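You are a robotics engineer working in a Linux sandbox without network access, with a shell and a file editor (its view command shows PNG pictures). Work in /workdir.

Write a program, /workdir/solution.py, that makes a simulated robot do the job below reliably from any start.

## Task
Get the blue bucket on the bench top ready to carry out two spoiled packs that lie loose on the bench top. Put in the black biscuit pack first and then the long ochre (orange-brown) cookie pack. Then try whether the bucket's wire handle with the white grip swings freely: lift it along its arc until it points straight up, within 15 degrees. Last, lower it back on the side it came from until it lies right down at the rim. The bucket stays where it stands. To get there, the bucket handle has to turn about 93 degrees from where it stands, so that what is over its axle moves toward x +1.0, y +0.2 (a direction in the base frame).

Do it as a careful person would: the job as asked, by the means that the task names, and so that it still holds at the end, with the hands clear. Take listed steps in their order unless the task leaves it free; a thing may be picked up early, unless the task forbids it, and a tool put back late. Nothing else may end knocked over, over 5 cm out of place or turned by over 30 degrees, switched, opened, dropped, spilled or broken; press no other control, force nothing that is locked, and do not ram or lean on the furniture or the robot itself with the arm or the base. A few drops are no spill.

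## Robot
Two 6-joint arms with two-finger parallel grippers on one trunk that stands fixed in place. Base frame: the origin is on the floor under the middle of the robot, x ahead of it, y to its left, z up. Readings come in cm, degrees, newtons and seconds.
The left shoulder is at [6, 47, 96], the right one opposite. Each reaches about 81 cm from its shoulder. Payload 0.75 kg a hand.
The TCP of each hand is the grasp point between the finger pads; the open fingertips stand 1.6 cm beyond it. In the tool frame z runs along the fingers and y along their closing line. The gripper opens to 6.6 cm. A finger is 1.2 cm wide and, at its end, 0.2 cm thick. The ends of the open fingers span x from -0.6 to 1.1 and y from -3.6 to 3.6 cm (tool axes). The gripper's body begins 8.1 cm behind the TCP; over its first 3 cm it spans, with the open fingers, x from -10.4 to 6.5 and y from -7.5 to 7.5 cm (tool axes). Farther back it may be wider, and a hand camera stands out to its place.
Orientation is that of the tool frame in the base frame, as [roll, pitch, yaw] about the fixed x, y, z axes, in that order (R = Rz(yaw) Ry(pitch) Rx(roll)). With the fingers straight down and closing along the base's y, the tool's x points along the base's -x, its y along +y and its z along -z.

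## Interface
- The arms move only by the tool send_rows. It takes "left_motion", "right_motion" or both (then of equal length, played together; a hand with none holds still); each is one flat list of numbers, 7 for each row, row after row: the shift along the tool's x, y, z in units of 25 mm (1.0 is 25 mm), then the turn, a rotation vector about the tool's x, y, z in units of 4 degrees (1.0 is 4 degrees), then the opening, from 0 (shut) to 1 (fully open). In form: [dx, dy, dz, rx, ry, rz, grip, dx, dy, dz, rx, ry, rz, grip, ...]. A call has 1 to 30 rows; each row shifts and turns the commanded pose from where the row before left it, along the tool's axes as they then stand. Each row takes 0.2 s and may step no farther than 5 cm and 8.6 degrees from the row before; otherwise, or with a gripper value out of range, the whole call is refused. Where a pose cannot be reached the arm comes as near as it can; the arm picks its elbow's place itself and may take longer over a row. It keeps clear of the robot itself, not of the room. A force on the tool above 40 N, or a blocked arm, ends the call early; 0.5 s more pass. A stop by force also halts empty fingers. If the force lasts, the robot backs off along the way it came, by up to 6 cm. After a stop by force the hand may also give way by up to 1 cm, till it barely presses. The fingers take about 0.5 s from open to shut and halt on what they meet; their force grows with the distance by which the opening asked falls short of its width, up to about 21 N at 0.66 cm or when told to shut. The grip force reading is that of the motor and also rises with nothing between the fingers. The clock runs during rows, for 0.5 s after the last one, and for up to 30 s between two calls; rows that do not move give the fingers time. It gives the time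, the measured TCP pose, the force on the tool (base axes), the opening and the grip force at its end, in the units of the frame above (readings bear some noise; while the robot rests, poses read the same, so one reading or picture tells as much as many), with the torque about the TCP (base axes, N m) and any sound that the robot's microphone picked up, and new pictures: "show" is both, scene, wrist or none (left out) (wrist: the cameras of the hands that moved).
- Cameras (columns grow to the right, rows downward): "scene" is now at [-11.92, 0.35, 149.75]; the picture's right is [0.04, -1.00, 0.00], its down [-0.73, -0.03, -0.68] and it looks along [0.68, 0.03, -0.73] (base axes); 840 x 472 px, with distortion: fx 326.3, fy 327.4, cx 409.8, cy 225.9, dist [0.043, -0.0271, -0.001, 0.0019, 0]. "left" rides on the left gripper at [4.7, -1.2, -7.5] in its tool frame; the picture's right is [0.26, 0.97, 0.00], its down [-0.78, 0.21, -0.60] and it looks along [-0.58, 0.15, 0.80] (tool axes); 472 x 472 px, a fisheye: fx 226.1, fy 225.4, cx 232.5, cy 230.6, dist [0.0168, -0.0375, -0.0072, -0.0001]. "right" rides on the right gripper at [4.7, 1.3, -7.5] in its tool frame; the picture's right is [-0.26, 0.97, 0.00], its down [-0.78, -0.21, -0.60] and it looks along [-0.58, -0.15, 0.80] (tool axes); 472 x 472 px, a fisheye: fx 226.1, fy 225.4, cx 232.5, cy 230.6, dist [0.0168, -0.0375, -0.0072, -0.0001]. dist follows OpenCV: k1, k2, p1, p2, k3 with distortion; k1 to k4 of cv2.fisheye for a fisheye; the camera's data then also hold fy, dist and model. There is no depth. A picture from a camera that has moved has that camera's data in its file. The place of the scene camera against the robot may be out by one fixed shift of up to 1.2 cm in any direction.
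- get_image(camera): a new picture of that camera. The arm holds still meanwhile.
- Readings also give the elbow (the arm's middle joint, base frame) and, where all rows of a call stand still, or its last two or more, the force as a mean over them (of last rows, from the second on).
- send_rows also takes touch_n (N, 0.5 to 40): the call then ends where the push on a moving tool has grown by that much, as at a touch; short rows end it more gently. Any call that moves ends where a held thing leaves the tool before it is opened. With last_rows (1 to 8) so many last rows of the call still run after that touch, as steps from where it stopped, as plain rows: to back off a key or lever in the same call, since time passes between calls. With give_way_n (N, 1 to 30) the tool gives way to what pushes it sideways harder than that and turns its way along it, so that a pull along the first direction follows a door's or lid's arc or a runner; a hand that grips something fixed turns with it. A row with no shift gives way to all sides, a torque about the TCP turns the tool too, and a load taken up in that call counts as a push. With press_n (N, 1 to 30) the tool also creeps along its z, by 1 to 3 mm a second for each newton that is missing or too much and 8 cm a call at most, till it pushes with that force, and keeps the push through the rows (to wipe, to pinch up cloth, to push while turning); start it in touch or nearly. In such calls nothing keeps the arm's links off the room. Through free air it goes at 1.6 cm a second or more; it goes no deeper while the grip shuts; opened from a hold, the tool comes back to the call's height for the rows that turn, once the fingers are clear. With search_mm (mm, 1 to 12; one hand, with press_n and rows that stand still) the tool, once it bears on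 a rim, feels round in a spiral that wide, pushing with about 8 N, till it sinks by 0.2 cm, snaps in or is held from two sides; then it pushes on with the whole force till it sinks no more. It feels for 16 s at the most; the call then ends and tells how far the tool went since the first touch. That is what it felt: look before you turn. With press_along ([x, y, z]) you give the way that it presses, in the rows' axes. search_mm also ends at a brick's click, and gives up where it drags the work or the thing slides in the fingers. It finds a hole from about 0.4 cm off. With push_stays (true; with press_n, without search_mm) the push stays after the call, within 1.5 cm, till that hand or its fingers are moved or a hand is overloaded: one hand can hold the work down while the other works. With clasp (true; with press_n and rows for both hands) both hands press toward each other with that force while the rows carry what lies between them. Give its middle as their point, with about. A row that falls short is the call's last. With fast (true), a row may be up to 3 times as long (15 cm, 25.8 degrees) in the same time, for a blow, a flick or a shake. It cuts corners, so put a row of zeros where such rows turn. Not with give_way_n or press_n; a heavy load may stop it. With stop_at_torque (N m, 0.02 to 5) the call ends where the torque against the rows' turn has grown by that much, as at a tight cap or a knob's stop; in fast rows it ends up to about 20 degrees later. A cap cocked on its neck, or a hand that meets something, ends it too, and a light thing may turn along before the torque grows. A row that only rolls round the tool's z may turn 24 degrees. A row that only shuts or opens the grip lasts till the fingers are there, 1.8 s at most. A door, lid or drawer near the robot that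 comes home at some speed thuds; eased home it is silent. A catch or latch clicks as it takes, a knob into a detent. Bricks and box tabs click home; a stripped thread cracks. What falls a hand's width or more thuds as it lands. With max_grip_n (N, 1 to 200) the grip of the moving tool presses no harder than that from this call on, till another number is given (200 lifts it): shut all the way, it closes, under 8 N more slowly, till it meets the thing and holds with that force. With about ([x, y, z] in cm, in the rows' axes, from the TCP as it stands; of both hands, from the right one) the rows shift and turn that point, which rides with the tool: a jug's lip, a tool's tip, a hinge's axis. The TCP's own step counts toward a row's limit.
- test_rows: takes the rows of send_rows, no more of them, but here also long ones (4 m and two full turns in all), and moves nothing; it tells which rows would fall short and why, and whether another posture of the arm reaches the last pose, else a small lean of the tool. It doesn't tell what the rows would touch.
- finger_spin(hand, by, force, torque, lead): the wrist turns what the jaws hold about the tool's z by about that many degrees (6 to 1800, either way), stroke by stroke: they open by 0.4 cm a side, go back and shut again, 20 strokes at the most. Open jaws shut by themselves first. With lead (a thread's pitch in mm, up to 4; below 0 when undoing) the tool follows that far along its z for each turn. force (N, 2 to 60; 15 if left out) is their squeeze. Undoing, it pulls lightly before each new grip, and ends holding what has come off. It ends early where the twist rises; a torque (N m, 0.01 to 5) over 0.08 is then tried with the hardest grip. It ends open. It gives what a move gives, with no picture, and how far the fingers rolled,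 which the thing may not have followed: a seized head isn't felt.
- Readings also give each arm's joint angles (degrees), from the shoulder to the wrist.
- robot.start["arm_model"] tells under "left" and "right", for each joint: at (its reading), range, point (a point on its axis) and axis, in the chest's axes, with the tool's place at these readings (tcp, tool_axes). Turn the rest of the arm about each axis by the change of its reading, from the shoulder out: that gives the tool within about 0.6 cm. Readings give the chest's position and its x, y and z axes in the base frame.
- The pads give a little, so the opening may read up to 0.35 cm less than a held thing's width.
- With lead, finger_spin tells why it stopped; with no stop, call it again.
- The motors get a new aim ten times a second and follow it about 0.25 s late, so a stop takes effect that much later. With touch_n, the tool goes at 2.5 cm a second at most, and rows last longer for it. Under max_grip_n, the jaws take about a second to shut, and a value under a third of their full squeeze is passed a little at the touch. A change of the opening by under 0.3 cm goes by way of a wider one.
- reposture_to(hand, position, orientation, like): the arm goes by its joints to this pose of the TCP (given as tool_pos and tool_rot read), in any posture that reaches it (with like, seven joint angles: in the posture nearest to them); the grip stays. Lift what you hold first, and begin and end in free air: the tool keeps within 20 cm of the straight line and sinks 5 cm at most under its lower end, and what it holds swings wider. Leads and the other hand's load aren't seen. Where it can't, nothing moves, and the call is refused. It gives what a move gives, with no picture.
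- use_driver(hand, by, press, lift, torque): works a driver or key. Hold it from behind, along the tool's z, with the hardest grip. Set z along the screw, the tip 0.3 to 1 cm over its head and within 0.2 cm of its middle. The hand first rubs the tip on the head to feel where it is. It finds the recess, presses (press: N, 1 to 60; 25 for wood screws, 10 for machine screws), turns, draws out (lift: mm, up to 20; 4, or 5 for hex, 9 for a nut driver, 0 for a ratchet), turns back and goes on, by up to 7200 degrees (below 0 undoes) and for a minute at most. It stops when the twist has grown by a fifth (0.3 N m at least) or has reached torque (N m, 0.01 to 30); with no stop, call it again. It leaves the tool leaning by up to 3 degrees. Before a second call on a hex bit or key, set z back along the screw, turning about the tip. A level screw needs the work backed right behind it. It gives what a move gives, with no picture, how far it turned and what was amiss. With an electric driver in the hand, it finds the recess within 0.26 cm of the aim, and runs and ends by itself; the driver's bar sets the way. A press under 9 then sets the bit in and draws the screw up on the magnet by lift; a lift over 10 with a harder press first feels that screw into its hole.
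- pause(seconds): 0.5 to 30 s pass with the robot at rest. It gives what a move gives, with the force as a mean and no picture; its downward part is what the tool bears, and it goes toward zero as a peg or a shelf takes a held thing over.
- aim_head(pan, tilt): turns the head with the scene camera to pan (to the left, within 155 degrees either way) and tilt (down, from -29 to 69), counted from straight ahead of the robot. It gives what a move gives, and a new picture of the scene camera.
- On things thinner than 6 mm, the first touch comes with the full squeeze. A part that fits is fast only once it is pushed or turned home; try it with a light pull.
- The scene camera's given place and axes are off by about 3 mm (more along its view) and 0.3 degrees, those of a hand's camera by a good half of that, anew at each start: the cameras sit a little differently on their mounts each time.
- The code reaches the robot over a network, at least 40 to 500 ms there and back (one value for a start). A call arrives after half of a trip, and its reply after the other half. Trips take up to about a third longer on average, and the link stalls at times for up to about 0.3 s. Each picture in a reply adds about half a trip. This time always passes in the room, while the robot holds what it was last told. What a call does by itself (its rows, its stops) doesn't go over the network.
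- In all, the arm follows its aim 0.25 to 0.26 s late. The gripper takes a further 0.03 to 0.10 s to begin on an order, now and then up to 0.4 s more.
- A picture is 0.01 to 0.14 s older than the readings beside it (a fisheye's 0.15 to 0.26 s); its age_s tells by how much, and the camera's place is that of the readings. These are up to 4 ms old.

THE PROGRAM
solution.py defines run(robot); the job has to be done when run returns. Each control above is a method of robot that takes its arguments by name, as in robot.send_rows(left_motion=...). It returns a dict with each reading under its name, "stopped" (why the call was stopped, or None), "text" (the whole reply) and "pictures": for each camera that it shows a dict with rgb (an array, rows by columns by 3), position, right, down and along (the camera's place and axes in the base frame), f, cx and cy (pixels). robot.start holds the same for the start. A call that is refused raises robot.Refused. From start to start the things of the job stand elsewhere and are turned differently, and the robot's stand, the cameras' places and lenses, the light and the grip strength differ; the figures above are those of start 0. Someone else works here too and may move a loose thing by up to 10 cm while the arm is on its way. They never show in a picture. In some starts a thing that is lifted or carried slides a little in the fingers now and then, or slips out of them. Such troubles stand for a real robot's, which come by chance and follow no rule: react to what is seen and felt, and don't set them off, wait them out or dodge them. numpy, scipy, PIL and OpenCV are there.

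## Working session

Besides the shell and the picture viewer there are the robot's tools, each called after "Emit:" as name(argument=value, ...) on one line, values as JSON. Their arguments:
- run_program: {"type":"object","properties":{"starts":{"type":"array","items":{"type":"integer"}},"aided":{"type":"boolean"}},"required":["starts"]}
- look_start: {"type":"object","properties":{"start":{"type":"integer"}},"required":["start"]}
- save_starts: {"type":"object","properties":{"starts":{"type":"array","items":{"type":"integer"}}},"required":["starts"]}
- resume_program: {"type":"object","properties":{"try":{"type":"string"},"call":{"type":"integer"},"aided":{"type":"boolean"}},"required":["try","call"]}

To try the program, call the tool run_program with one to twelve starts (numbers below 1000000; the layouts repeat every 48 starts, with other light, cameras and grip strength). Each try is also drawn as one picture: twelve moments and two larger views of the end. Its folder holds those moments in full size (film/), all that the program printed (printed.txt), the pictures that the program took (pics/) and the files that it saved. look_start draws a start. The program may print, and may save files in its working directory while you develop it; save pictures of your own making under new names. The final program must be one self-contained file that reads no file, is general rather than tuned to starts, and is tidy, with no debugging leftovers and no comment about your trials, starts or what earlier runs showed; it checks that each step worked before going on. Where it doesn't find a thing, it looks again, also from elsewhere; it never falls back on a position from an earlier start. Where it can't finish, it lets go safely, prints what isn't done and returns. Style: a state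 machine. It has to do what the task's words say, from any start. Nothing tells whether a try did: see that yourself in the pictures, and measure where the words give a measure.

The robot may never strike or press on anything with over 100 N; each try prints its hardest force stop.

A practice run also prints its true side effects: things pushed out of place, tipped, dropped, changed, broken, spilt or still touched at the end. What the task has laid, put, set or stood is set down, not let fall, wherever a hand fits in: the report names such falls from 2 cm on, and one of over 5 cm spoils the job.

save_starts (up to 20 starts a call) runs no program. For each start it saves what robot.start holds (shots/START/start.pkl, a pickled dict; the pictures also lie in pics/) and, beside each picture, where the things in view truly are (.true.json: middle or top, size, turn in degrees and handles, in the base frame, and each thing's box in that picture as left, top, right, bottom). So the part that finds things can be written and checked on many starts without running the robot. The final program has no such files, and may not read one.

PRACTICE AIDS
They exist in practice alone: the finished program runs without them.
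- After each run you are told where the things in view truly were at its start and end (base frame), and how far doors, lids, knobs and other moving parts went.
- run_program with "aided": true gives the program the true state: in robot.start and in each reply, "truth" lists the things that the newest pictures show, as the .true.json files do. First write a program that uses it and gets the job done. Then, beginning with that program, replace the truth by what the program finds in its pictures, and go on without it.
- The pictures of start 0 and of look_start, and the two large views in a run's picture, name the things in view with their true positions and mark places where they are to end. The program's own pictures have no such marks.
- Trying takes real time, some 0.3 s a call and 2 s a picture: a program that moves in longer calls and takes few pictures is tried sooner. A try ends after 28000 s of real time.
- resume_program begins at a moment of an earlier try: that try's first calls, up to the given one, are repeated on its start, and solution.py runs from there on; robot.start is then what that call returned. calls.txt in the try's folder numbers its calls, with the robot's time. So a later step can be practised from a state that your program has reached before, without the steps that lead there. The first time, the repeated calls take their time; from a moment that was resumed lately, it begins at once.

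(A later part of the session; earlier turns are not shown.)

View /workdir/dev/m0.png

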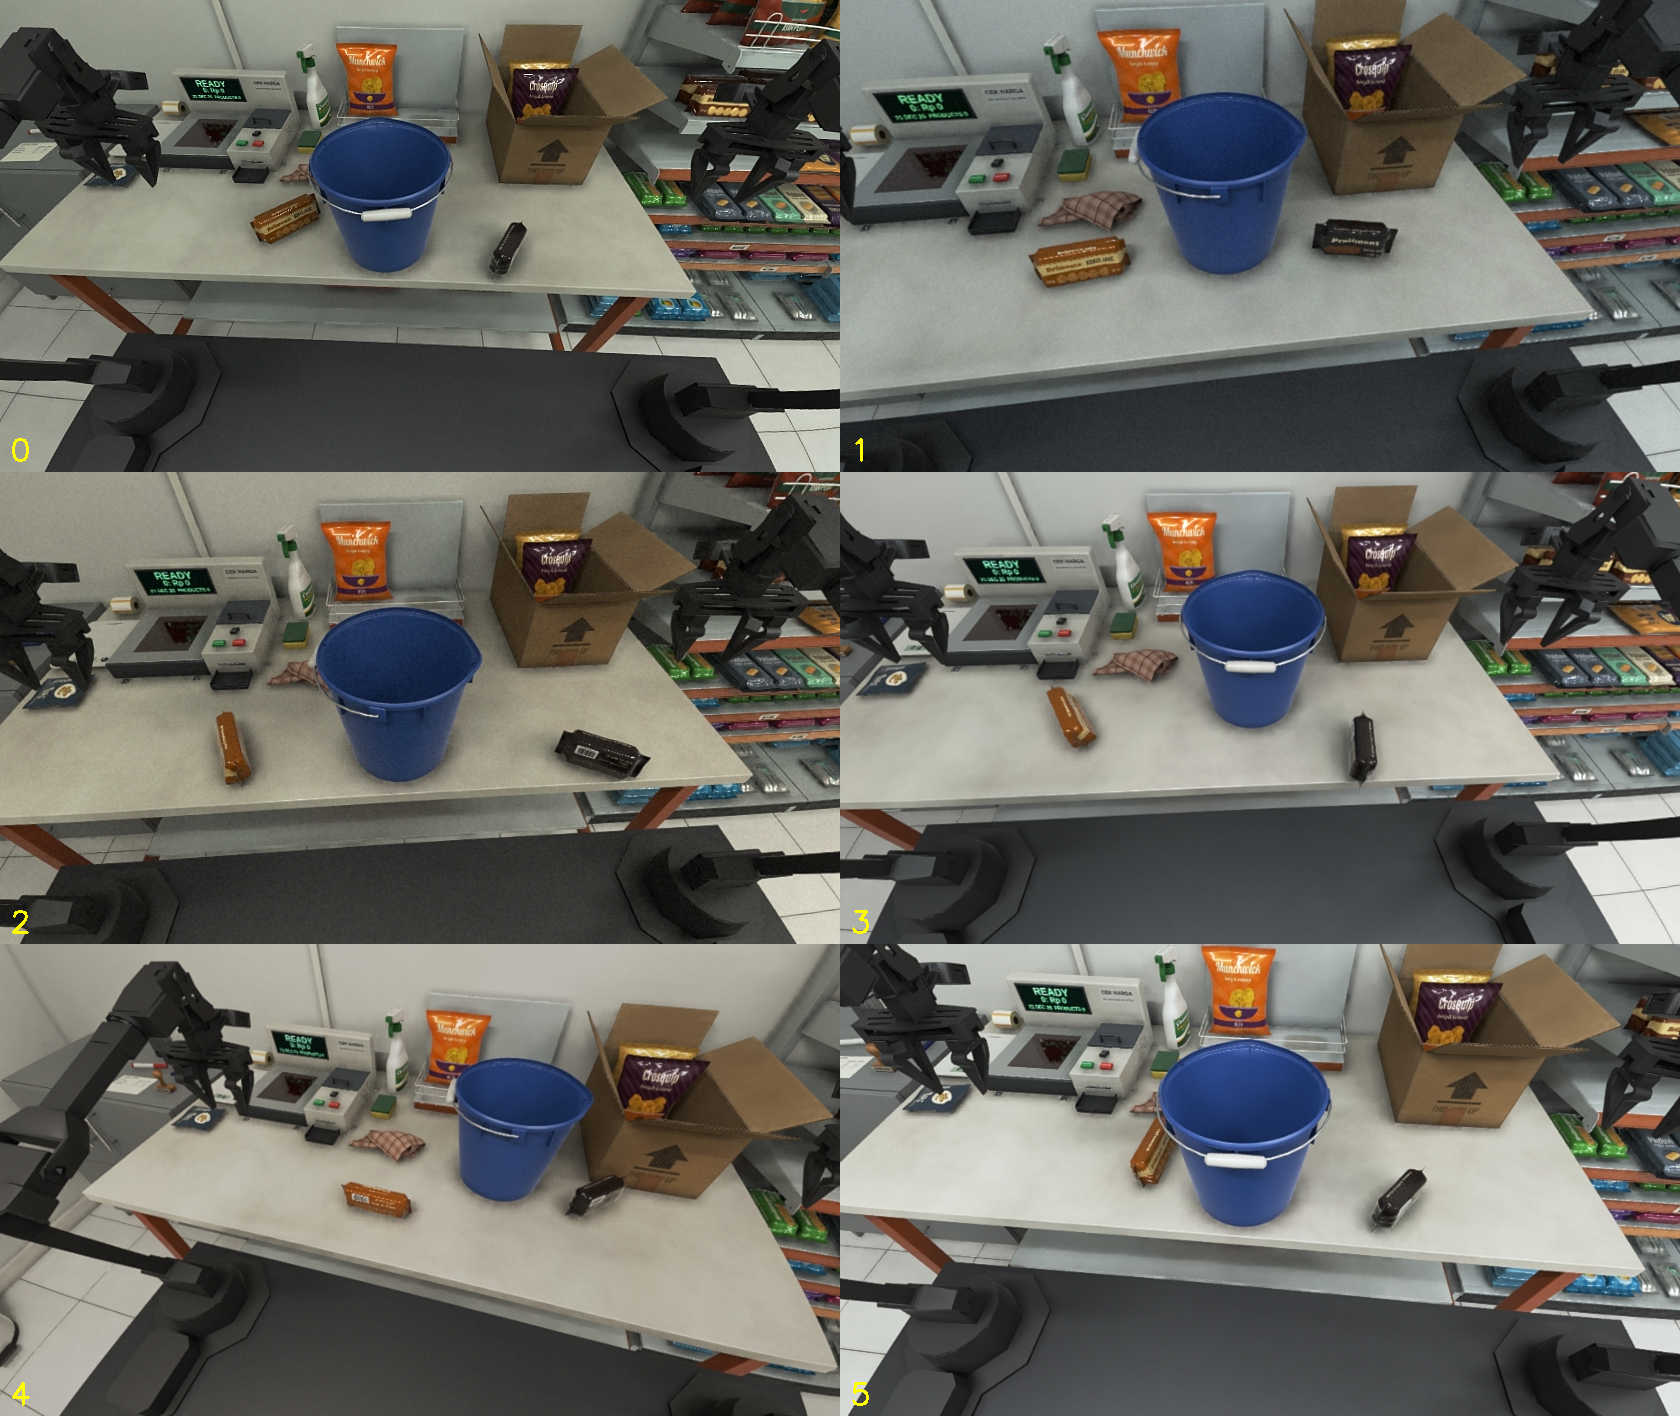

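View /workdir/dev/m2.png

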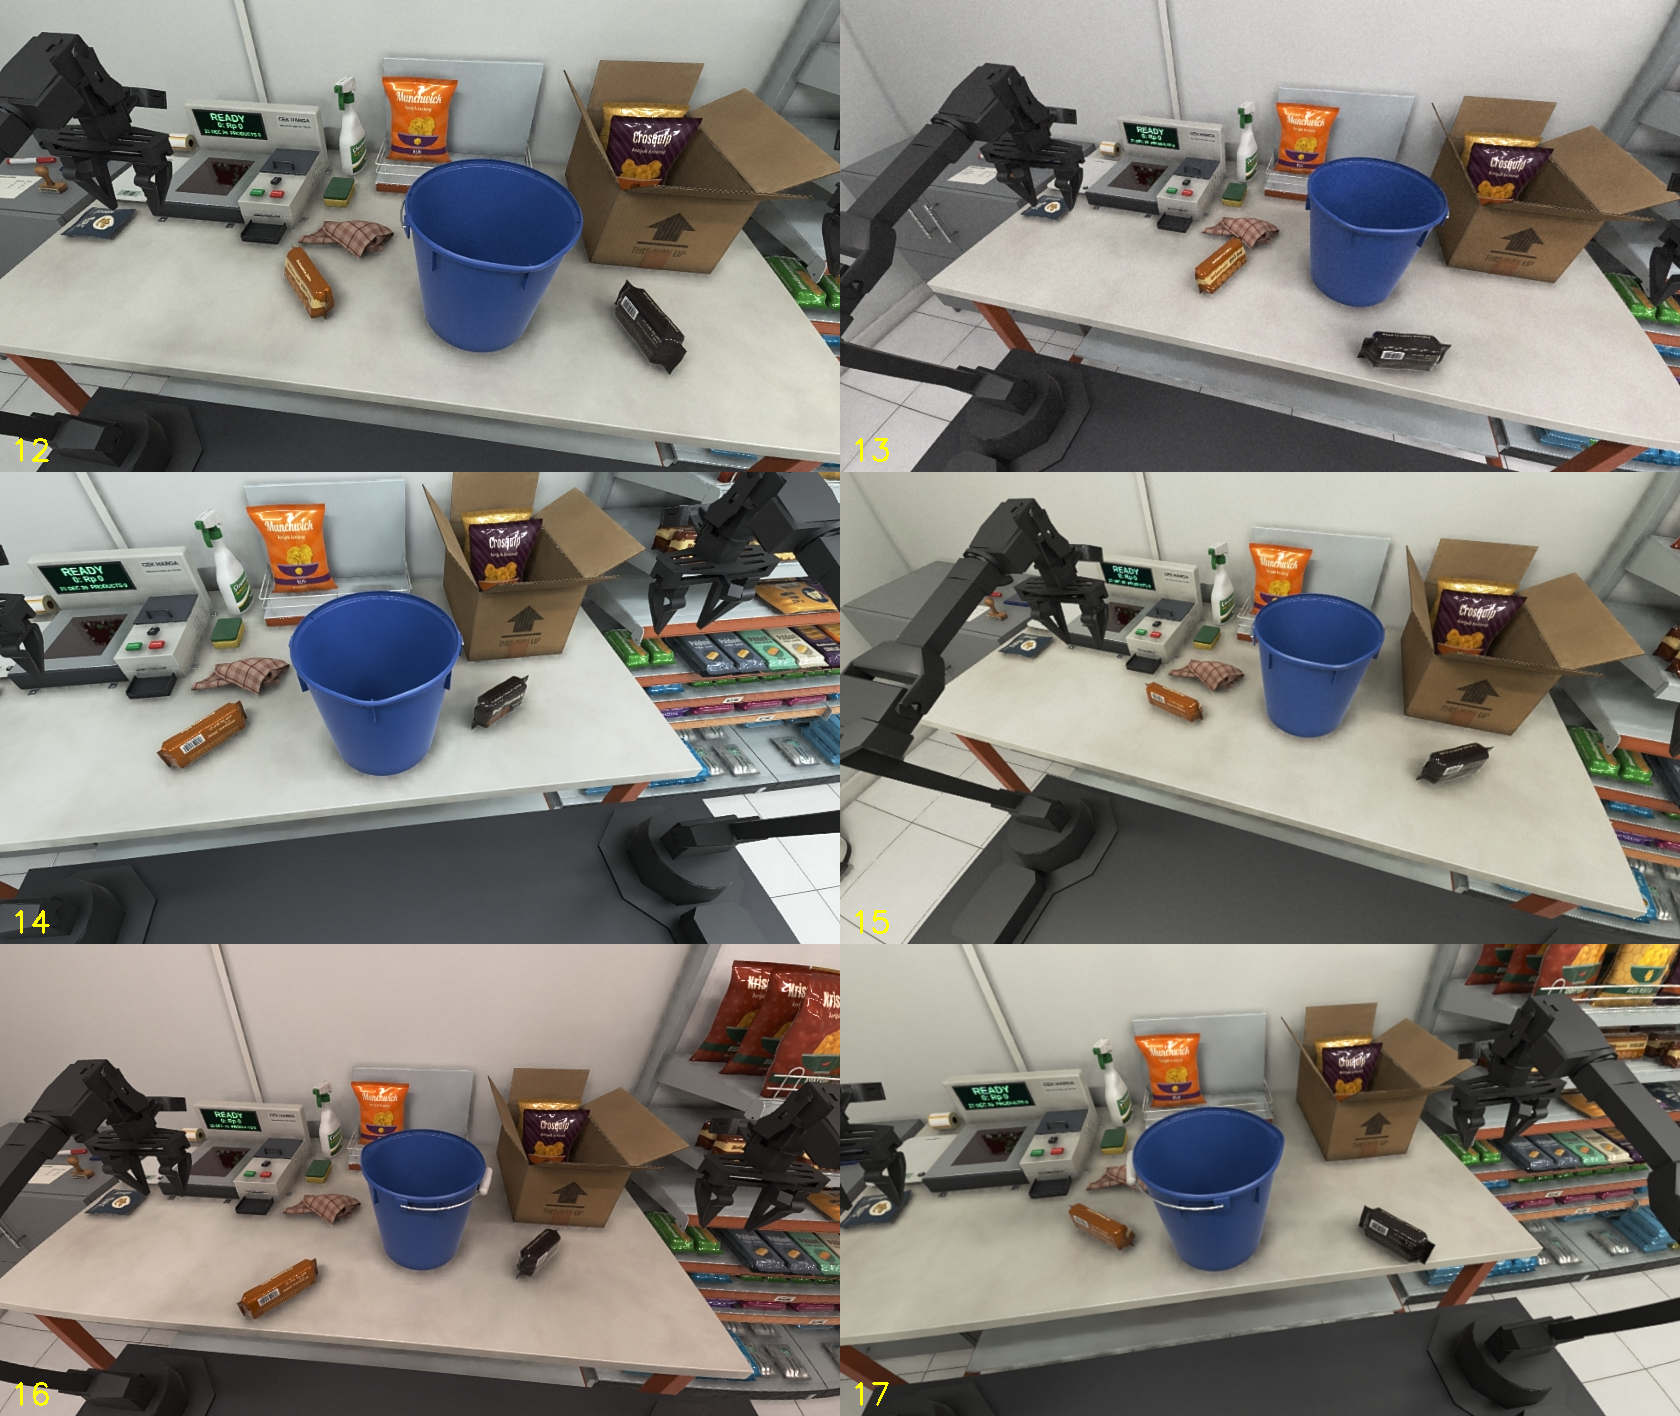

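View /workdir/dev/m5.png

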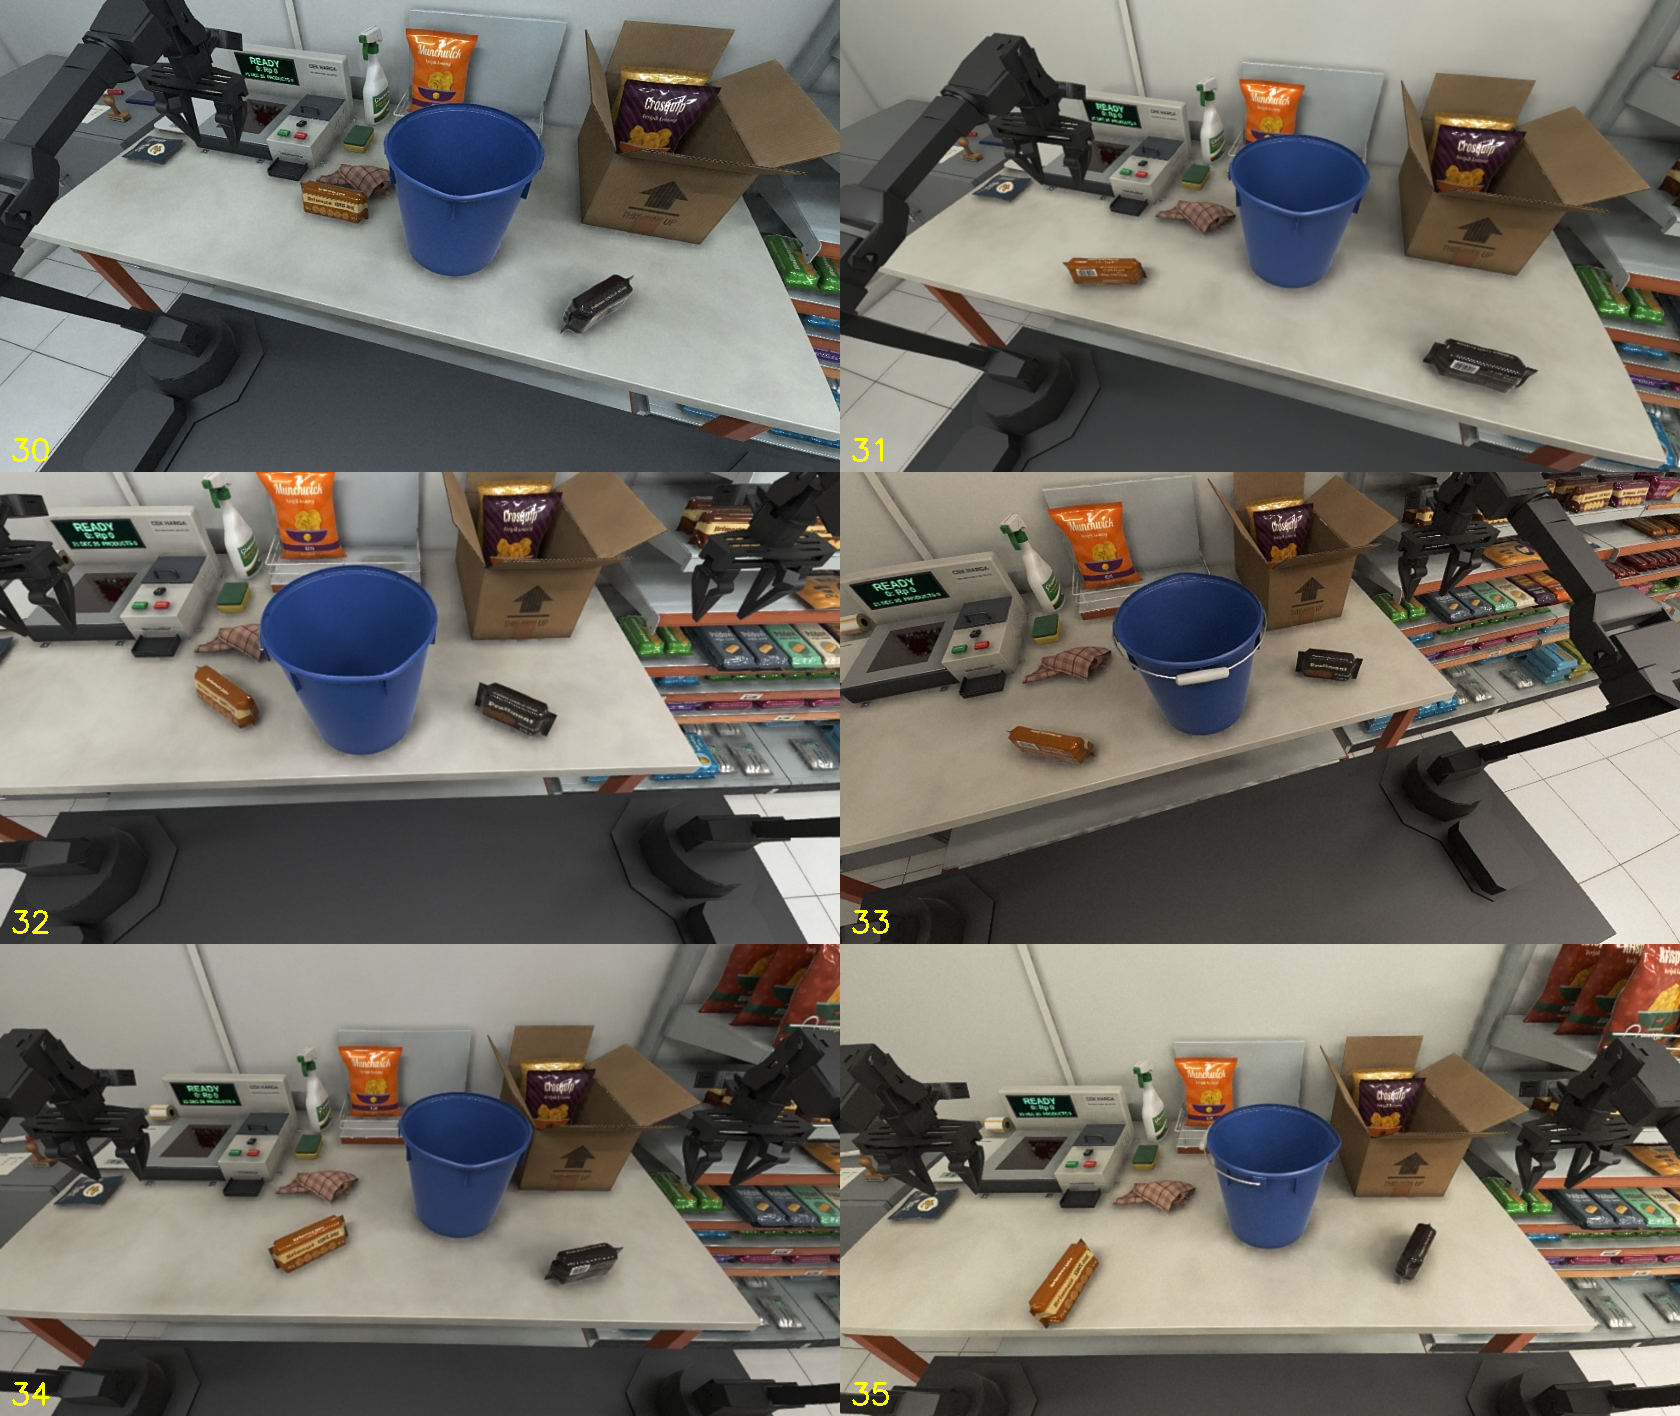

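```bash
cd /workdir; cat > dev/zoom.py <<'E'
import json,cv2,numpy as np,sys
out=[]
for s in [5,2,12,23,14,28]:
    T={t['name']:t for t in json.load(open(f'shots/{s}/pics/000_scene.true.json'))['things']}
    b=T['bucket']['box']; im=cv2.imread(f'shots/{s}/pics/000_scene.png')
    cx,cy=(b[0]+b[2])//2,(b[1]+b[3])//2
    c=cv2.getRectSubPix(im,(220,220),(cx,cy))
    out.append(cv2.resize(c,None,fx=2.7,fy=2.7,interpolation=cv2.INTER_CUBIC))
cv2.imwrite('dev/z.png',np.vstack([np.hstack(out[:3]),np.hstack(out[3:])]))
E
python3 dev/zoom.py
```

```text
(no output)
```

View /workdir/dev/z.png

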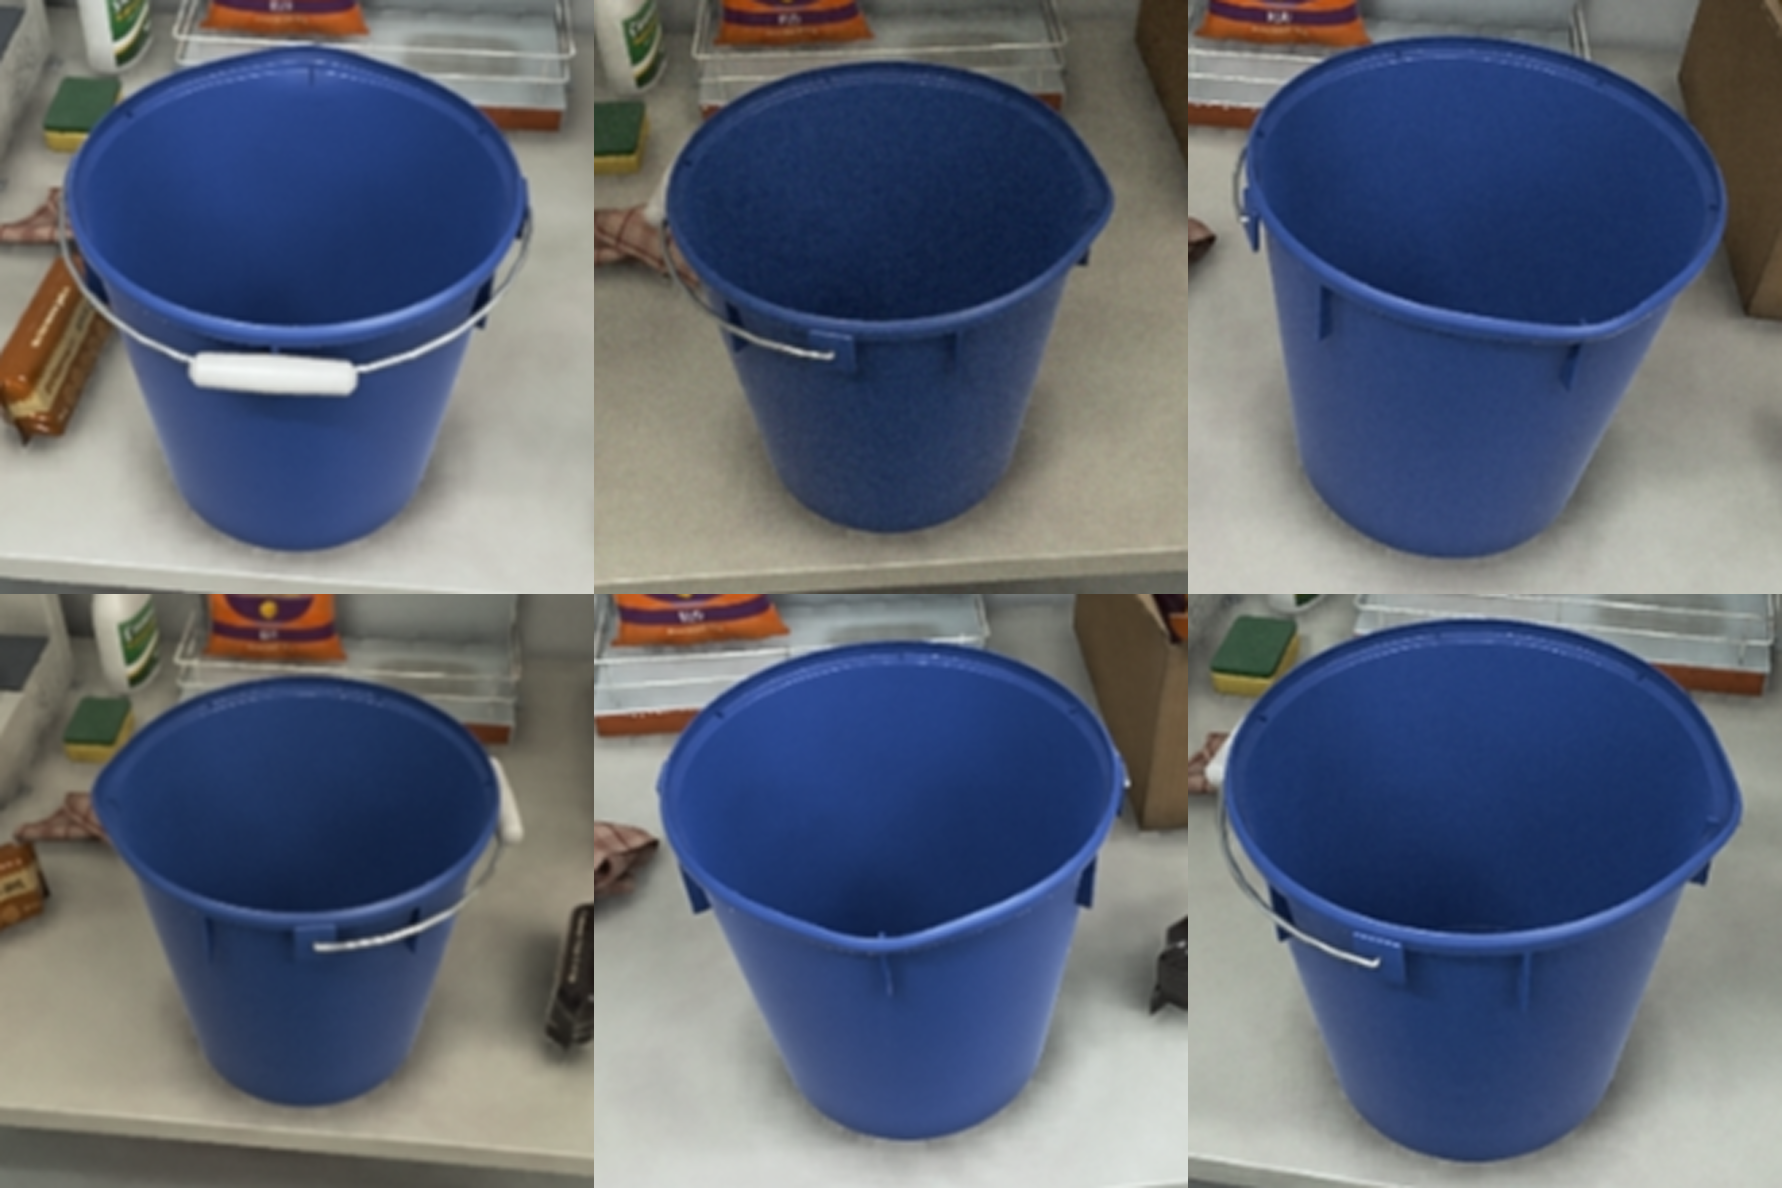

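```bash
cd /workdir
cat > dev/lib0.py <<'E'
import numpy as np, cv2, pickle, time
from scipy.spatial.transform import Rotation as Rot
np.set_printoptions(precision=2, suppress=True, linewidth=160)
def rotm(rpy): return Rot.from_euler('xyz', rpy, degrees=True).as_matrix()
def rv(v): return Rot.from_rotvec(np.radians(v)).as_matrix()
def unit(v):
    v=np.asarray(v,float); return v/np.linalg.norm(v)
def frame(z,y):
    z=unit(z); y=np.asarray(y,float); y=unit(y-z*(y@z)); return np.column_stack([np.cross(y,z),y,z])
class Hand:
    def __init__(s,robot,side):
        s.r=robot; s.side=side; s.read(robot.start); s.cp=s.p.copy(); s.cR=s.R.copy(); s.g=1.0 if s.w>6 else 0.0
    def read(s,d):
        k=s.side+'_'; s.d=d
        s.p=np.array(d[k+'tool_pos']); s.R=rotm(d[k+'tool_rot']); s.f=np.array(d[k+'wrist_force']); s.w=d[k+'grip_width']; s.q=np.array(d[k+'joint angles']); s.ff=d[k+'finger_force']; s.tq=np.array(d[k+'wrist_torque'])
    def rows(s,poses,g=None,step=3.0,turn=7.0):
        rows=[]; p,R=s.cp,s.cR
        if g is not None: s.g=g
        for P,Q in poses:
            P=np.asarray(P,float); w=Rot.from_matrix(R.T@Q).as_rotvec(degrees=True)
            n=int(max(1,np.ceil(np.linalg.norm(P-p)/step),np.ceil(np.linalg.norm(w)/turn)))
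            d=(P-p)/n
            for i in range(n):
                rows.append([*(R.T@d/2.5),*(w/n/4),s.g]); R=R@rv(w/n)
            p,R=P,Q
        s.cp,s.cR=p,R
        return rows
    def send(s,rows,tag='',**kw):
        for i in range(0,len(rows),30):
            d=s.r.send_rows(**{s.side+'_motion':[float(x) for r in rows[i:i+30] for x in r]},**kw); s.read(d)
            if d['stopped']: break
        e=Rot.from_matrix(s.R@s.cR.T).as_rotvec(degrees=True)
        print(tag,s.side,'t',d['t'],'p',s.p,'err',s.p-s.cp,'rerr',e,'f',s.f,'tq',s.tq,'w',s.w,s.ff,'q',s.q,d['stopped'] or '', d.get('sound',''))
        return d
    def go(s,P,Q=None,g=None,step=3.0,turn=7.0,tag='',**kw):
        return s.send(s.rows([(P,s.cR if Q is None else Q)],g,step,turn),tag,**kw)
    def grip(s,g,n=3,tag='grip',**kw):
        s.g=g; return s.send([[0]*6+[g]]*n,tag,**kw)
def truth(d,name):
    T=d['truth']
    if isinstance(T,dict): T=T.get('things',T)
    c=[t for t in T if t['name']==name]
    c.sort(key=lambda t: t.get('centre',[0,0,0])[1]<-60)
    return c[0] if c else None
E
cat > dev/e1.py <<'E'
def run(robot):
    print(robot.start['truth'])
    L=Hand(robot,'left'); R=Hand(robot,'right')
    d=R.grip(1.0); print(d['text']); print(d.keys())
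    R.go([30,-47,125],tag='up')
    for i in range(3): R.grip(1.0,tag='still')
    R.go([30,-47,115],tag='down')
    for i in range(2): R.grip(1.0,tag='still')
    R.go([25,-30,130],tag='a')
    robot.aim_head(pan=-5,tilt=30)
    # show the hand to the scene camera
    for k,(P,z,y) in enumerate([([20,0,132],[0,1,0],[0.5,0,0.85]),([20,0,132],[0,1,0],[-0.85,0,0.5]),([20,0,132],[0,1,0],[-0.5,0,-0.85])]):
        d=R.go(P,frame(z,y),tag='show',show='both')
        pickle.dump(d,open(f'show{k}.pkl','wb'))
    d=R.grip(0,show='both'); pickle.dump(d,open(f'show3.pkl','wb'))
    R.grip(1)
    robot.aim_head(pan=0,tilt=45)
    t=truth(robot.start,'chocolate biscuit pack'); b=truth(robot.start,'bucket')
    c=np.array(t['centre']); a=np.radians(t['yaw']); ax=np.array([np.cos(a),np.sin(a),0])
    y=np.array([-ax[1],ax[0],0]); y*=np.sign(y[1])
    Q=frame([0,0,-1],y)
    R.go([30,-30,125],frame([0,0.3,-1],[-0.5,1,0]))
    R.go(c+[0,0,20],Q,show='both')
    R.go(c+[0,0,8],Q,show='both')
    R.go(c+[0,0,2.5],Q,step=1,show='both')
    R.grip(0,show='both')
    d=R.go(c+[0,0,10],Q,step=1,show='both'); print(truth(d,'chocolate biscuit pack'))
    R.go(c+[0,-5,35],Q,show='both')
    B=np.array(b['centre']); r=unit([B[0]-6,B[1]+47,0])
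    Q=frame(r*1.2+[0,0,-1],[-r[1],r[0],0])
    d=R.go([B[0],B[1],124],Q,show='both'); print(truth(d,'chocolate biscuit pack'))
    d=R.go([B[0],B[1],116],Q,step=1,show='both'); print(truth(d,'chocolate biscuit pack'))
    d=R.grip(1,n=6,show='both'); print(d['text']); print(truth(d,'chocolate biscuit pack'))
    R.go([B[0]-5,B[1]-10,128],Q,show='both')
E
cat dev/lib0.py dev/e1.py > solution.py
```

```text
(no output)
```

Emit:
run_program(starts=[0], aided=true)

```text
start 0: the program ran to its end; ended at 55 s after 27 calls; force stops 0; side effects: none; picture: runs/003_start0/film.png
truly, at the start (base frame, cm): chocolate biscuit pack middle [39.6, -21.8, 88.7], turned 150.0 degrees; bucket middle [44.2, 7.9, 98.2], turned -81.0 degrees; cookie pack middle [47.7, 33.9, 88.3], turned -48.0 degrees; bucket handle middle [31.1, 5.8, 108.8], turned to 93.0 degrees (shut 93.0, open -93.0); stock carton left flap middle [63.8, -37.0, 108.6], turned to 52.3 degrees (shut -90.0, open 60.0)
truly, at the end (base frame, cm): chocolate biscuit pack middle [40.9, -19.8, 87.2]; bucket middle [45.1, 7.3, 98.2], turned -87.0 degrees; cookie pack middle [47.7, 33.9, 88.3], turned -48.0 degrees; bucket handle middle [31.8, 6.6, 108.8], turned to 93.0 degrees (shut 93.0, open -93.0); stock carton left flap middle [63.8, -37.0, 108.6], turned to 52.3 degrees (shut -90.0, open 60.0)
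truly, parts that move: bucket handle turns from 93 (shut) to -93 (open) degrees: 93 at the start, 93 to 93 on the way, 93 at the end; stock carton left flap turns from -90 (shut) to 60 (open) degrees: 52.3 at the start, 52.3 to 52.3 on the way, 52.3 at the end
me': 'chocolate biscuit pack', 'centre': [40.9, -19.8, 87.2], 'corners': [[49.4, -19.6, 87.0], [46.9, -13.8, 87.4], [32.2, -19.6, 87.2], [35.0, -26.2, 87.4]], 'top_z': 89.5}
 right t 45.0 p [ 41.17 -32.23 117.48] err [ 1.57 -5.43 -6.22] rerr [-0.15 -0.26  0.1 ] f [-15.1  -6.1 -14.7] tq [ 0.02 -0.34 -0.06] w 0.0 16.4 q [ 22.9   9.9   0.   54.6  -0.3 115.4  52.7]  
 right t 48.5 p [ 45.88   2.66 117.4 ] err [ 1.68 -5.24 -6.6 ] rerr [-1.19  0.2  -0.48] f [-15.7 -18.3 -11.9] tq [-0.34  0.19 -0.07] w 0.0 16.4 q [50.3 33.2  0.  31.9  3.3 66.  -4.7]  
{'name': 'chocolate biscuit pack', 'centre': [40.9, -19.8, 87.2], 'corners': [[49.4, -19.7, 87.0], [46.9, -13.8, 87.3], [32.2, -19.6, 87.2], [35.0, -26.2, 87.4]], 'top_z': 89.5}
 right t 50.7 p [ 45.94   2.63 110.73] err [ 1.74 -5.27 -5.27] rerr [ 0.51 -0.51 -0.32] f [11.3 14.  18.7] tq [-1.24  1.06  0.07] w 0.0 17.0 q [50.  25.7  0.  58.8  5.2 44.9 -6.9]  
{'name': 'chocolate biscuit pack', 'centre': [40.9, -19.8, 87.2], 'corners': [[49.4, -19.7, 87.0], [46.9, -13.8, 87.3], [32.2, -19.6, 87.2], [35.0, -26.2, 87.4]], 'top_z': 89.5}
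grip right t 53.0 p [ 45.81   2.63 110.85] err [ 1.61 -5.27 -5.15] rerr [ 0.27 -1.03  0.08] f [-4.1 -4.5  3.9] tq [-0.43  0.14 -0.05] w 6.6 0.1 q [50.1 25.5  0.  58.9  5.1 44.8 -7.4]  
t: 53.0
left_tool_pos: [30.01, 46.95, 115.84]
left_tool_rot: [179.9, -0.6, 180.0]
left_wrist_force: [-0.2, 0.6, -0.6]
left_mean force: [-0.57, -0.1, -0.1]
left_wrist_torque: [0.01, -0.02, -0.01]
left_grip_width: 6.6
left_finger_force: 0.0
left_joint angles: [0.2, -19.2, 0.0, 90.7, -0.1, 109.1, 0.1]
left_elbow: [1.79, 47.0, 126.32]
right_tool_pos: [45.81, 2.63, 110.85]
right_tool_rot: [-178.9, 51.0, -123.9]
right_wrist_force: [-4.1, -4.5, 3.9]
right_mean force: [0.47, 0.91, 8.79]
right_wrist_torque: [-0.43, 0.14, -0.05]
right_grip_width: 6.6
right_finger_force: 0.1
right_joint angles: [50.1, 25.5, 0.0, 58.9, 5.1, 44.8, -7.4]
right_elbow: [17.7, -33.0, 120.49]
right joints allow a turn about the tool's z of: [180.0, -160.0]
chest position: [-0.03, 0.01, 96.0]
chest axes: [[1.0, 0.0, 0.0001], [0.0, 1.0, 0.0], [-0.0001, 0.0, 1.0]]
head pan, tilt: [0.1, 45.0]
{'name': 'chocolate biscuit pack', 'centre': [40.9, -19.8, 87.2], 'corners': [[49.4, -19.7, 87.0], [46.9, -13.8, 87.3], [32.2, -19.6, 87.2], [35.0, -26.2, 87.4]], 'top_z': 89.5}
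 right t 54.9 p [ 41.16  -6.61 120.33] err [ 1.96 -4.51 -7.67] rerr [-1.83  1.03  0.  ] f [ 4.6  6.4 -1.3] tq [ 0.2  -0.34 -0.1 ] w 6.6 0.0 q [46.7  8.1  0.  64.9  7.2 59.5 -9.6]
```

```bash
cd /workdir; ls runs/003_start0 runs/003_start0/*/ | tr '\n' ' '; cut -c1-260 runs/003_start0/printed.txt | sed -n '2p;20,50p'; head -12 runs/003_start0/calls.txt | cut -c1-200
```

```text
runs/003_start0: calls.txt film film.png pics printed.txt show0.pkl show1.pkl show2.pkl show3.pkl solution.py  runs/003_start0/film/: 00_0s.png 01_12s.png 02_13s.png 03_20s.png 04_25s.png 05_35s.png 06_37s.png 07_40s.png 08_45s.png 09_51s.png 10_53s.png 11_55s.png  runs/003_start0/pics/: 000_left.json 000_left.png 000_right.json 000_right.png 000_scene.json 000_scene.png 012_scene.json 012_scene.png 013_right.json 013_right.png 013_scene.json 013_scene.png 014_right.json 014_right.png 014_scene.json 014_scene.png 015_right.json 015_right.png 015_scene.json 015_scene.png 016_right.json 016_right.png 016_scene.json 016_scene.png 018_scene.json 018_scene.png 020_right.json 020_right.png 020_scene.json 020_scene.png 021_right.json 021_right.png 021_scene.json 021_scene.png 022_right.json 022_right.png 022_scene.json 022_scene.png 023_right.json 023_right.png 023_scene.json 023_scene.png 024_right.json 024_right.png 024_scene.json 024_scene.png 025_right.json 025_right.png 025_scene.json 025_scene.png 026_right.json 026_right.png 026_scene.json 026_scene.png 027_right.json 027_right.png 027_scene.json 027_scene.png 028_right.json 028_right.png 028_scene.json 028_scene.png 029_right.json 029_right.png 029_scene.json 029_scene.png grip right t 1.3 p [ 30.09 -47.   115.83] err [0. 0. 0.] rerr [0. 0. 0.] f [-1.3  0.3 -1.9] tq [ 0.01 -0.26  0.02] w 6.6 0.2 q [  0.1 -19.2   0.   90.7  -0.1 108.9  -0.2]  
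right_joint angles: [0.1, -19.2, 0.0, 90.7, -0.1, 108.9, -0.2]
right_elbow: [1.71, -46.99, 126.32]
right joints allow a turn about the tool's z of: [170.0, -170.0]
chest position: [-0.02, 0.01, 96.0]
chest axes: [[1.0, 0.0, 0.0], [0.0, 1.0, 0.0], [0.0, 0.0, 1.0]]
head pan, tilt: [2.3, 47.0]
dict_keys(['stopped', 'text', 't', 'left_tool_pos', 'left_tool_rot', 'left_wrist_force', 'left_mean force', 'left_wrist_torque', 'left_grip_width', 'left_finger_force', 'left_joint angles', 'left_elbow', 'right_tool_pos', 'right_tool_rot', 'right_wrist_force',
up right t 2.7 p [ 29.7  -46.96 124.04] err [-0.3   0.04 -0.96] rerr [ 0.  -0.3 -0. ] f [ -9.5  -0.7 -15.1] tq [-0.05 -0.41  0.03] w 6.6 0.1 q [  0.2 -12.6   0.   67.   -0.1 125.6  -0.1]  
still right t 3.9 p [ 29.71 -46.95 124.07] err [-0.29  0.05 -0.93] rerr [ 0.  -0.3 -0. ] f [ -8.9  -1.5 -15.3] tq [ 0.01 -0.45  0.04] w 6.6 0.1 q [  0.2 -12.5   0.   66.9  -0.1 125.6  -0.1]  
still right t 5.0 p [ 29.71 -46.95 124.09] err [-0.29  0.05 -0.91] rerr [ 0.  -0.3 -0. ] f [ -8.1  -0.9 -13.1] tq [-0.02 -0.4   0.01] w 6.6 0.1 q [  0.2 -12.5   0.   66.9  -0.1 125.7  -0.1]  
still right t 6.2 p [ 29.69 -46.94 124.11] err [-0.31  0.06 -0.89] rerr [ 0.  -0.3 -0. ] f [ -7.6  -1.8 -11.4] tq [-0.05 -0.4   0.  ] w 6.6 0.0 q [  0.2 -12.5   0.   66.8  -0.1 125.7  -0.1]  
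down right t 7.7 p [ 30.33 -46.85 113.87] err [ 0.33  0.15 -1.13] rerr [-0.   0.9  0. ] f [10.7  1.7  8.6] tq [-0.01  0.38 -0.01] w 6.6 0.1 q [  0.4 -19.3   0.   94.8  -0.1 105.8   0.1]  
still right t 8.8 p [ 30.28 -46.88 113.77] err [ 0.28  0.12 -1.23] rerr [-0.   0.9 -0.1] f [10.8  1.9  8.4] tq [ 0.02  0.45 -0.03] w 6.6 0.2 q [  0.3 -19.4   0.   95.1  -0.1 105.6   0.1]  
still right t 10.0 p [ 30.27 -46.89 113.76] err [ 0.27  0.11 -1.24] rerr [-0.   0.9 -0.1] f [9.7 1.8 7.8] tq [-0.02  0.39 -0.01] w 6.6 0.1 q [  0.3 -19.5   0.   95.1  -0.1 105.6   0.1]  
a right t 11.8 p [ 26.71 -35.49 124.09] err [ 1.71 -5.49 -5.91] rerr [ 0.  -0.4  0.1] f [ -8.   -5.5 -15.5] tq [ 0.29 -0.3   0.06] w 6.6 0.1 q [ 29.2 -12.5   0.   66.9  -0.2 125.6  28.8]  
show right t 16.5 p [ 21.39  -5.6  126.  ] err [ 1.39 -5.6  -6.  ] rerr [-0.26 -1.47  0.25] f [ 1.3 -1.7  5.5] tq [-0.09 -0.09  0.36] w 6.6 0.0 q [ 54.2 -17.9   0.  108.5  90.3  36.1  28.4]  
show right t 19.9 p [ 21.42  -5.45 125.83] err [ 1.42 -5.45 -6.17] rerr [-0.25 -0.67  0.17] f [-2.8 -3.   0.5] tq [-0.11 -0.09  0.07] w 6.6 0.1 q [ 54.4 -17.7   0.  108.6  90.8  35.8 -61.4]  
show right t 23.1 p [ 21.48  -5.36 125.81] err [ 1.48 -5.36 -6.19] rerr [-0.35 -0.26 -0.1 ] f [ 1.1 -1.   2. ] tq [0.1  0.14 0.22] w 6.6 0.1 q [  54.5  -17.6    0.   108.5   90.7   35.3 -150.9]  
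grip right t 24.9 p [ 21.48  -5.35 125.77] err [ 1.48 -5.35 -6.23] rerr [-0.35 -0.76 -0.1 ] f [ 0.6 -0.8  2.7] tq [-0.03 -0.03  0.16] w 0.0 16.2 q [  54.5  -17.6    0.   108.6   90.6   35.3 -151.4]  
grip right t 26.9 p [ 21.45  -5.36 125.74] err [ 1.45 -5.36 -6.26] rerr [-0.43 -0.76 -0.05] f [ 0.6 -0.6  1.8] tq [0.   0.03 0.13] w 6.6 0.0 q [  54.6  -17.6    0.   108.6   90.6   35.3 -151.4]  
 right t 32.8 p [ 31.36 -35.4  118.82] err [ 1.36 -5.4  -6.18] rerr [ 0.21 -0.63  0.22] f [ -9.4  -2.1 -12. ] tq [ 0.23 -0.32 -0.02] w 6.6 0.1 q [ 13.  -14.8   0.   82.4  17.1 107.2  -9.1]  
 right t 35.2 p [ 40.9  -27.29 102.73] err [ 1.3  -5.49 -5.97] rerr [-0.21  0.24 -0.1 ] f [-12.   -6.9  -3.6] tq [-0.14  0.43  0.01] w 6.6 0.1 q [29.5  8.4  0.  85.6  0.  86.3 59.5]  
 right t 36.6 p [ 41.92 -27.07  91.84] err [ 2.32 -5.27 -4.86] rerr [ 0.83 -1.76 -0.38] f [ 3.7  1.7 15. ] tq [ 0.18  0.26 -0.1 ] w 6.6 0.0 q [29.1 13.7  0.  99.8 -0.1 64.7 59.5]  
 right t 38.6 p [ 43.27 -26.64  88.85] err [ 3.67 -4.84 -2.35] rerr [ 3.04 -5.64 -1.24] f [ 7.1 -0.2 34.3] tq [ 0.62  0.03 -0.16] w 6.6 0.1 q [ 28.7  16.    0.  102.9  -0.1  54.7  59.9]  
grip right t 40.2 p [ 42.93 -27.6   87.64] err [ 3.33 -5.8  -3.56] rerr [ 1.18 -3.93 -0.43] f [ 0.8 -9.6 25.6] tq [ 0.68 -0.23 -0.03] w 0.0 16.4 q [ 28.1  17.1   0.  103.6  -1.   55.2  59. ]  
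 right t 42.5 p [ 41.13 -27.47  91.22] err [ 1.53 -5.67 -7.48] rerr [-1.21  1.5   0.21] f [-0.6 -0.4 -8.6] tq [ 0.1  -0.41  0.07] w 0.0 16.6 q [29.2 14.9  0.  99.3 -0.3 67.7 59.1]  
{'name': 'chocolate biscuit pack', 'centre': [40.9, -19.8, 87.2], 'corners': [[49.4, -19.6, 87.0], [46.9, -13.8, 87.4], [32.2, -19.6, 87.2], [35.0, -26.2, 87.4]], 'top_z': 89.5}
 right t 45.0 p [ 41.17 -32.23 117.48] err [ 1.57 -5.43 -6.22] rerr [-0.15 -0.26  0.1 ] f [-15.1  -6.1 -14.7] tq [ 0.02 -0.34 -0.06] w 0.0 16.4 q [ 22.9   9.9   0.   54.6  -0.3 115.4  52.7]  
 right t 48.5 p [ 45.88   2.66 117.4 ] err [ 1.68 -5.24 -6.6 ] rerr [-1.19  0.2  -0.48] f [-15.7 -18.3 -11.9] tq [-0.34  0.19 -0.07] w 0.0 16.4 q [50.3 33.2  0.  31.9  3.3 66.  -4.7]  
{'name': 'chocolate biscuit pack', 'centre': [40.9, -19.8, 87.2], 'corners': [[49.4, -19.7, 87.0], [46.9, -13.8, 87.3], [32.2, -19.6, 87.2], [35.0, -26.2, 87.4]], 'top_z': 89.5}
 right t 50.7 p [ 45.94   2.63 110.73] err [ 1.74 -5.27 -5.27] rerr [ 0.51 -0.51 -0.32] f [11.3 14.  18.7] tq [-1.24  1.06  0.07] w 0.0 17.0 q [50.  25.7  0.  58.8  5.2 44.9 -6.9]  
1 1.3 s send_rows
2 2.7 s send_rows
3 3.9 s send_rows
4 5.0 s send_rows
5 6.2 s send_rows
6 7.7 s send_rows
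7 8.8 s send_rows
8 10.0 s send_rows
9 11.8 s send_rows
10 13.1 s aim_head
11 16.5 s send_rows
12 19.9 s send_rows
```

View /workdir/runs/003_start0/film.png

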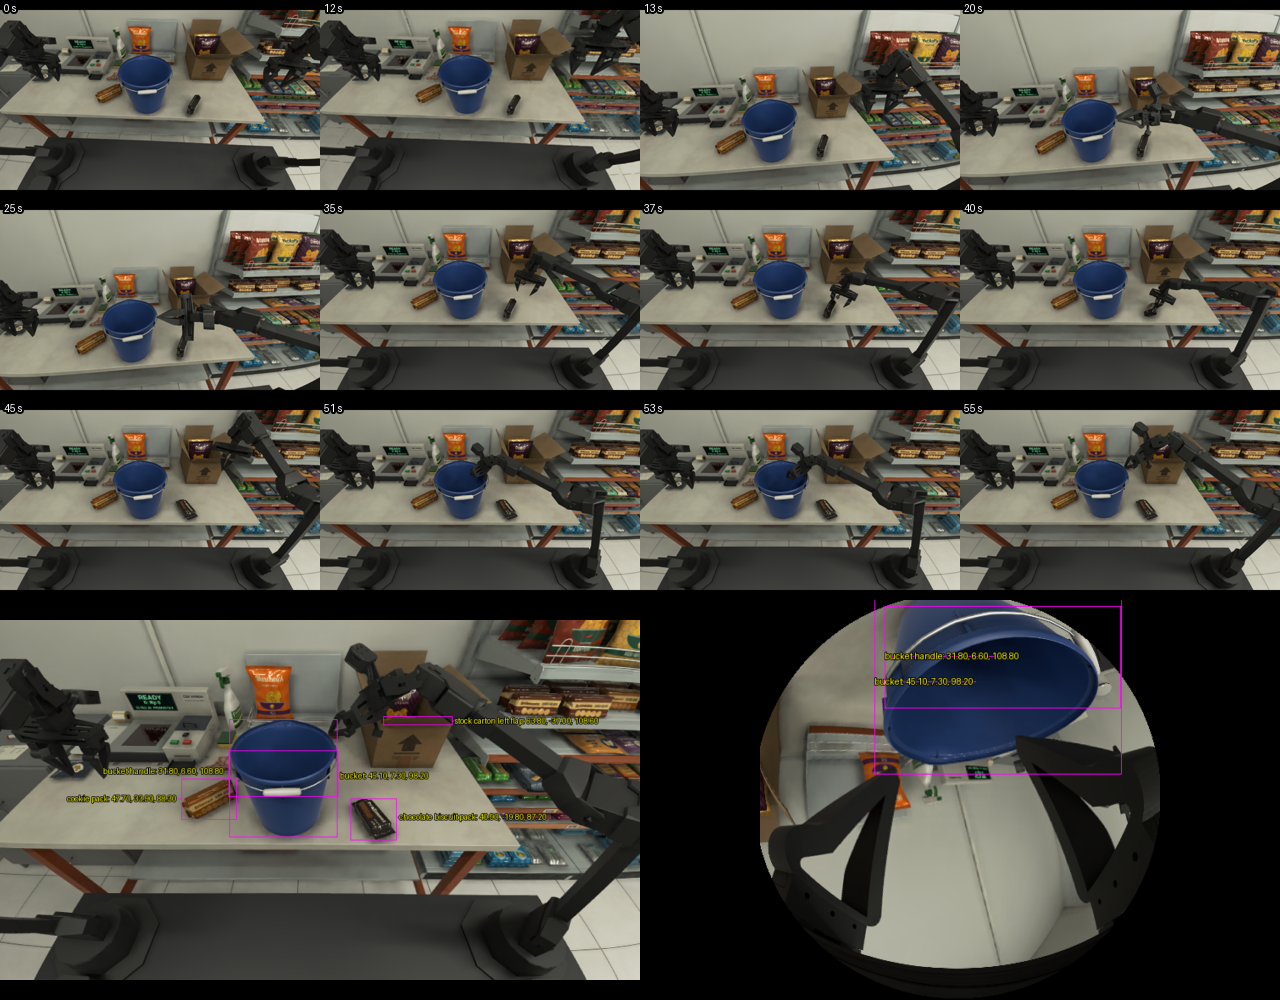

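```bash
cd /workdir; python3 - <<'E'
import cv2,numpy as np
o=[]
for n in ['013','014','015','016']:
    im=cv2.imread(f'runs/003_start0/pics/{n}_scene.png')[180:400,370:720]
    im=(255*(im/255.)**0.55).astype(np.uint8)
    o.append(cv2.resize(im,None,fx=2.4,fy=2.4,interpolation=cv2.INTER_CUBIC))
cv2.imwrite('dev/z.png',np.vstack([np.hstack(o[:2]),np.hstack(o[2:])]))
E
```

```text
(no output)
```

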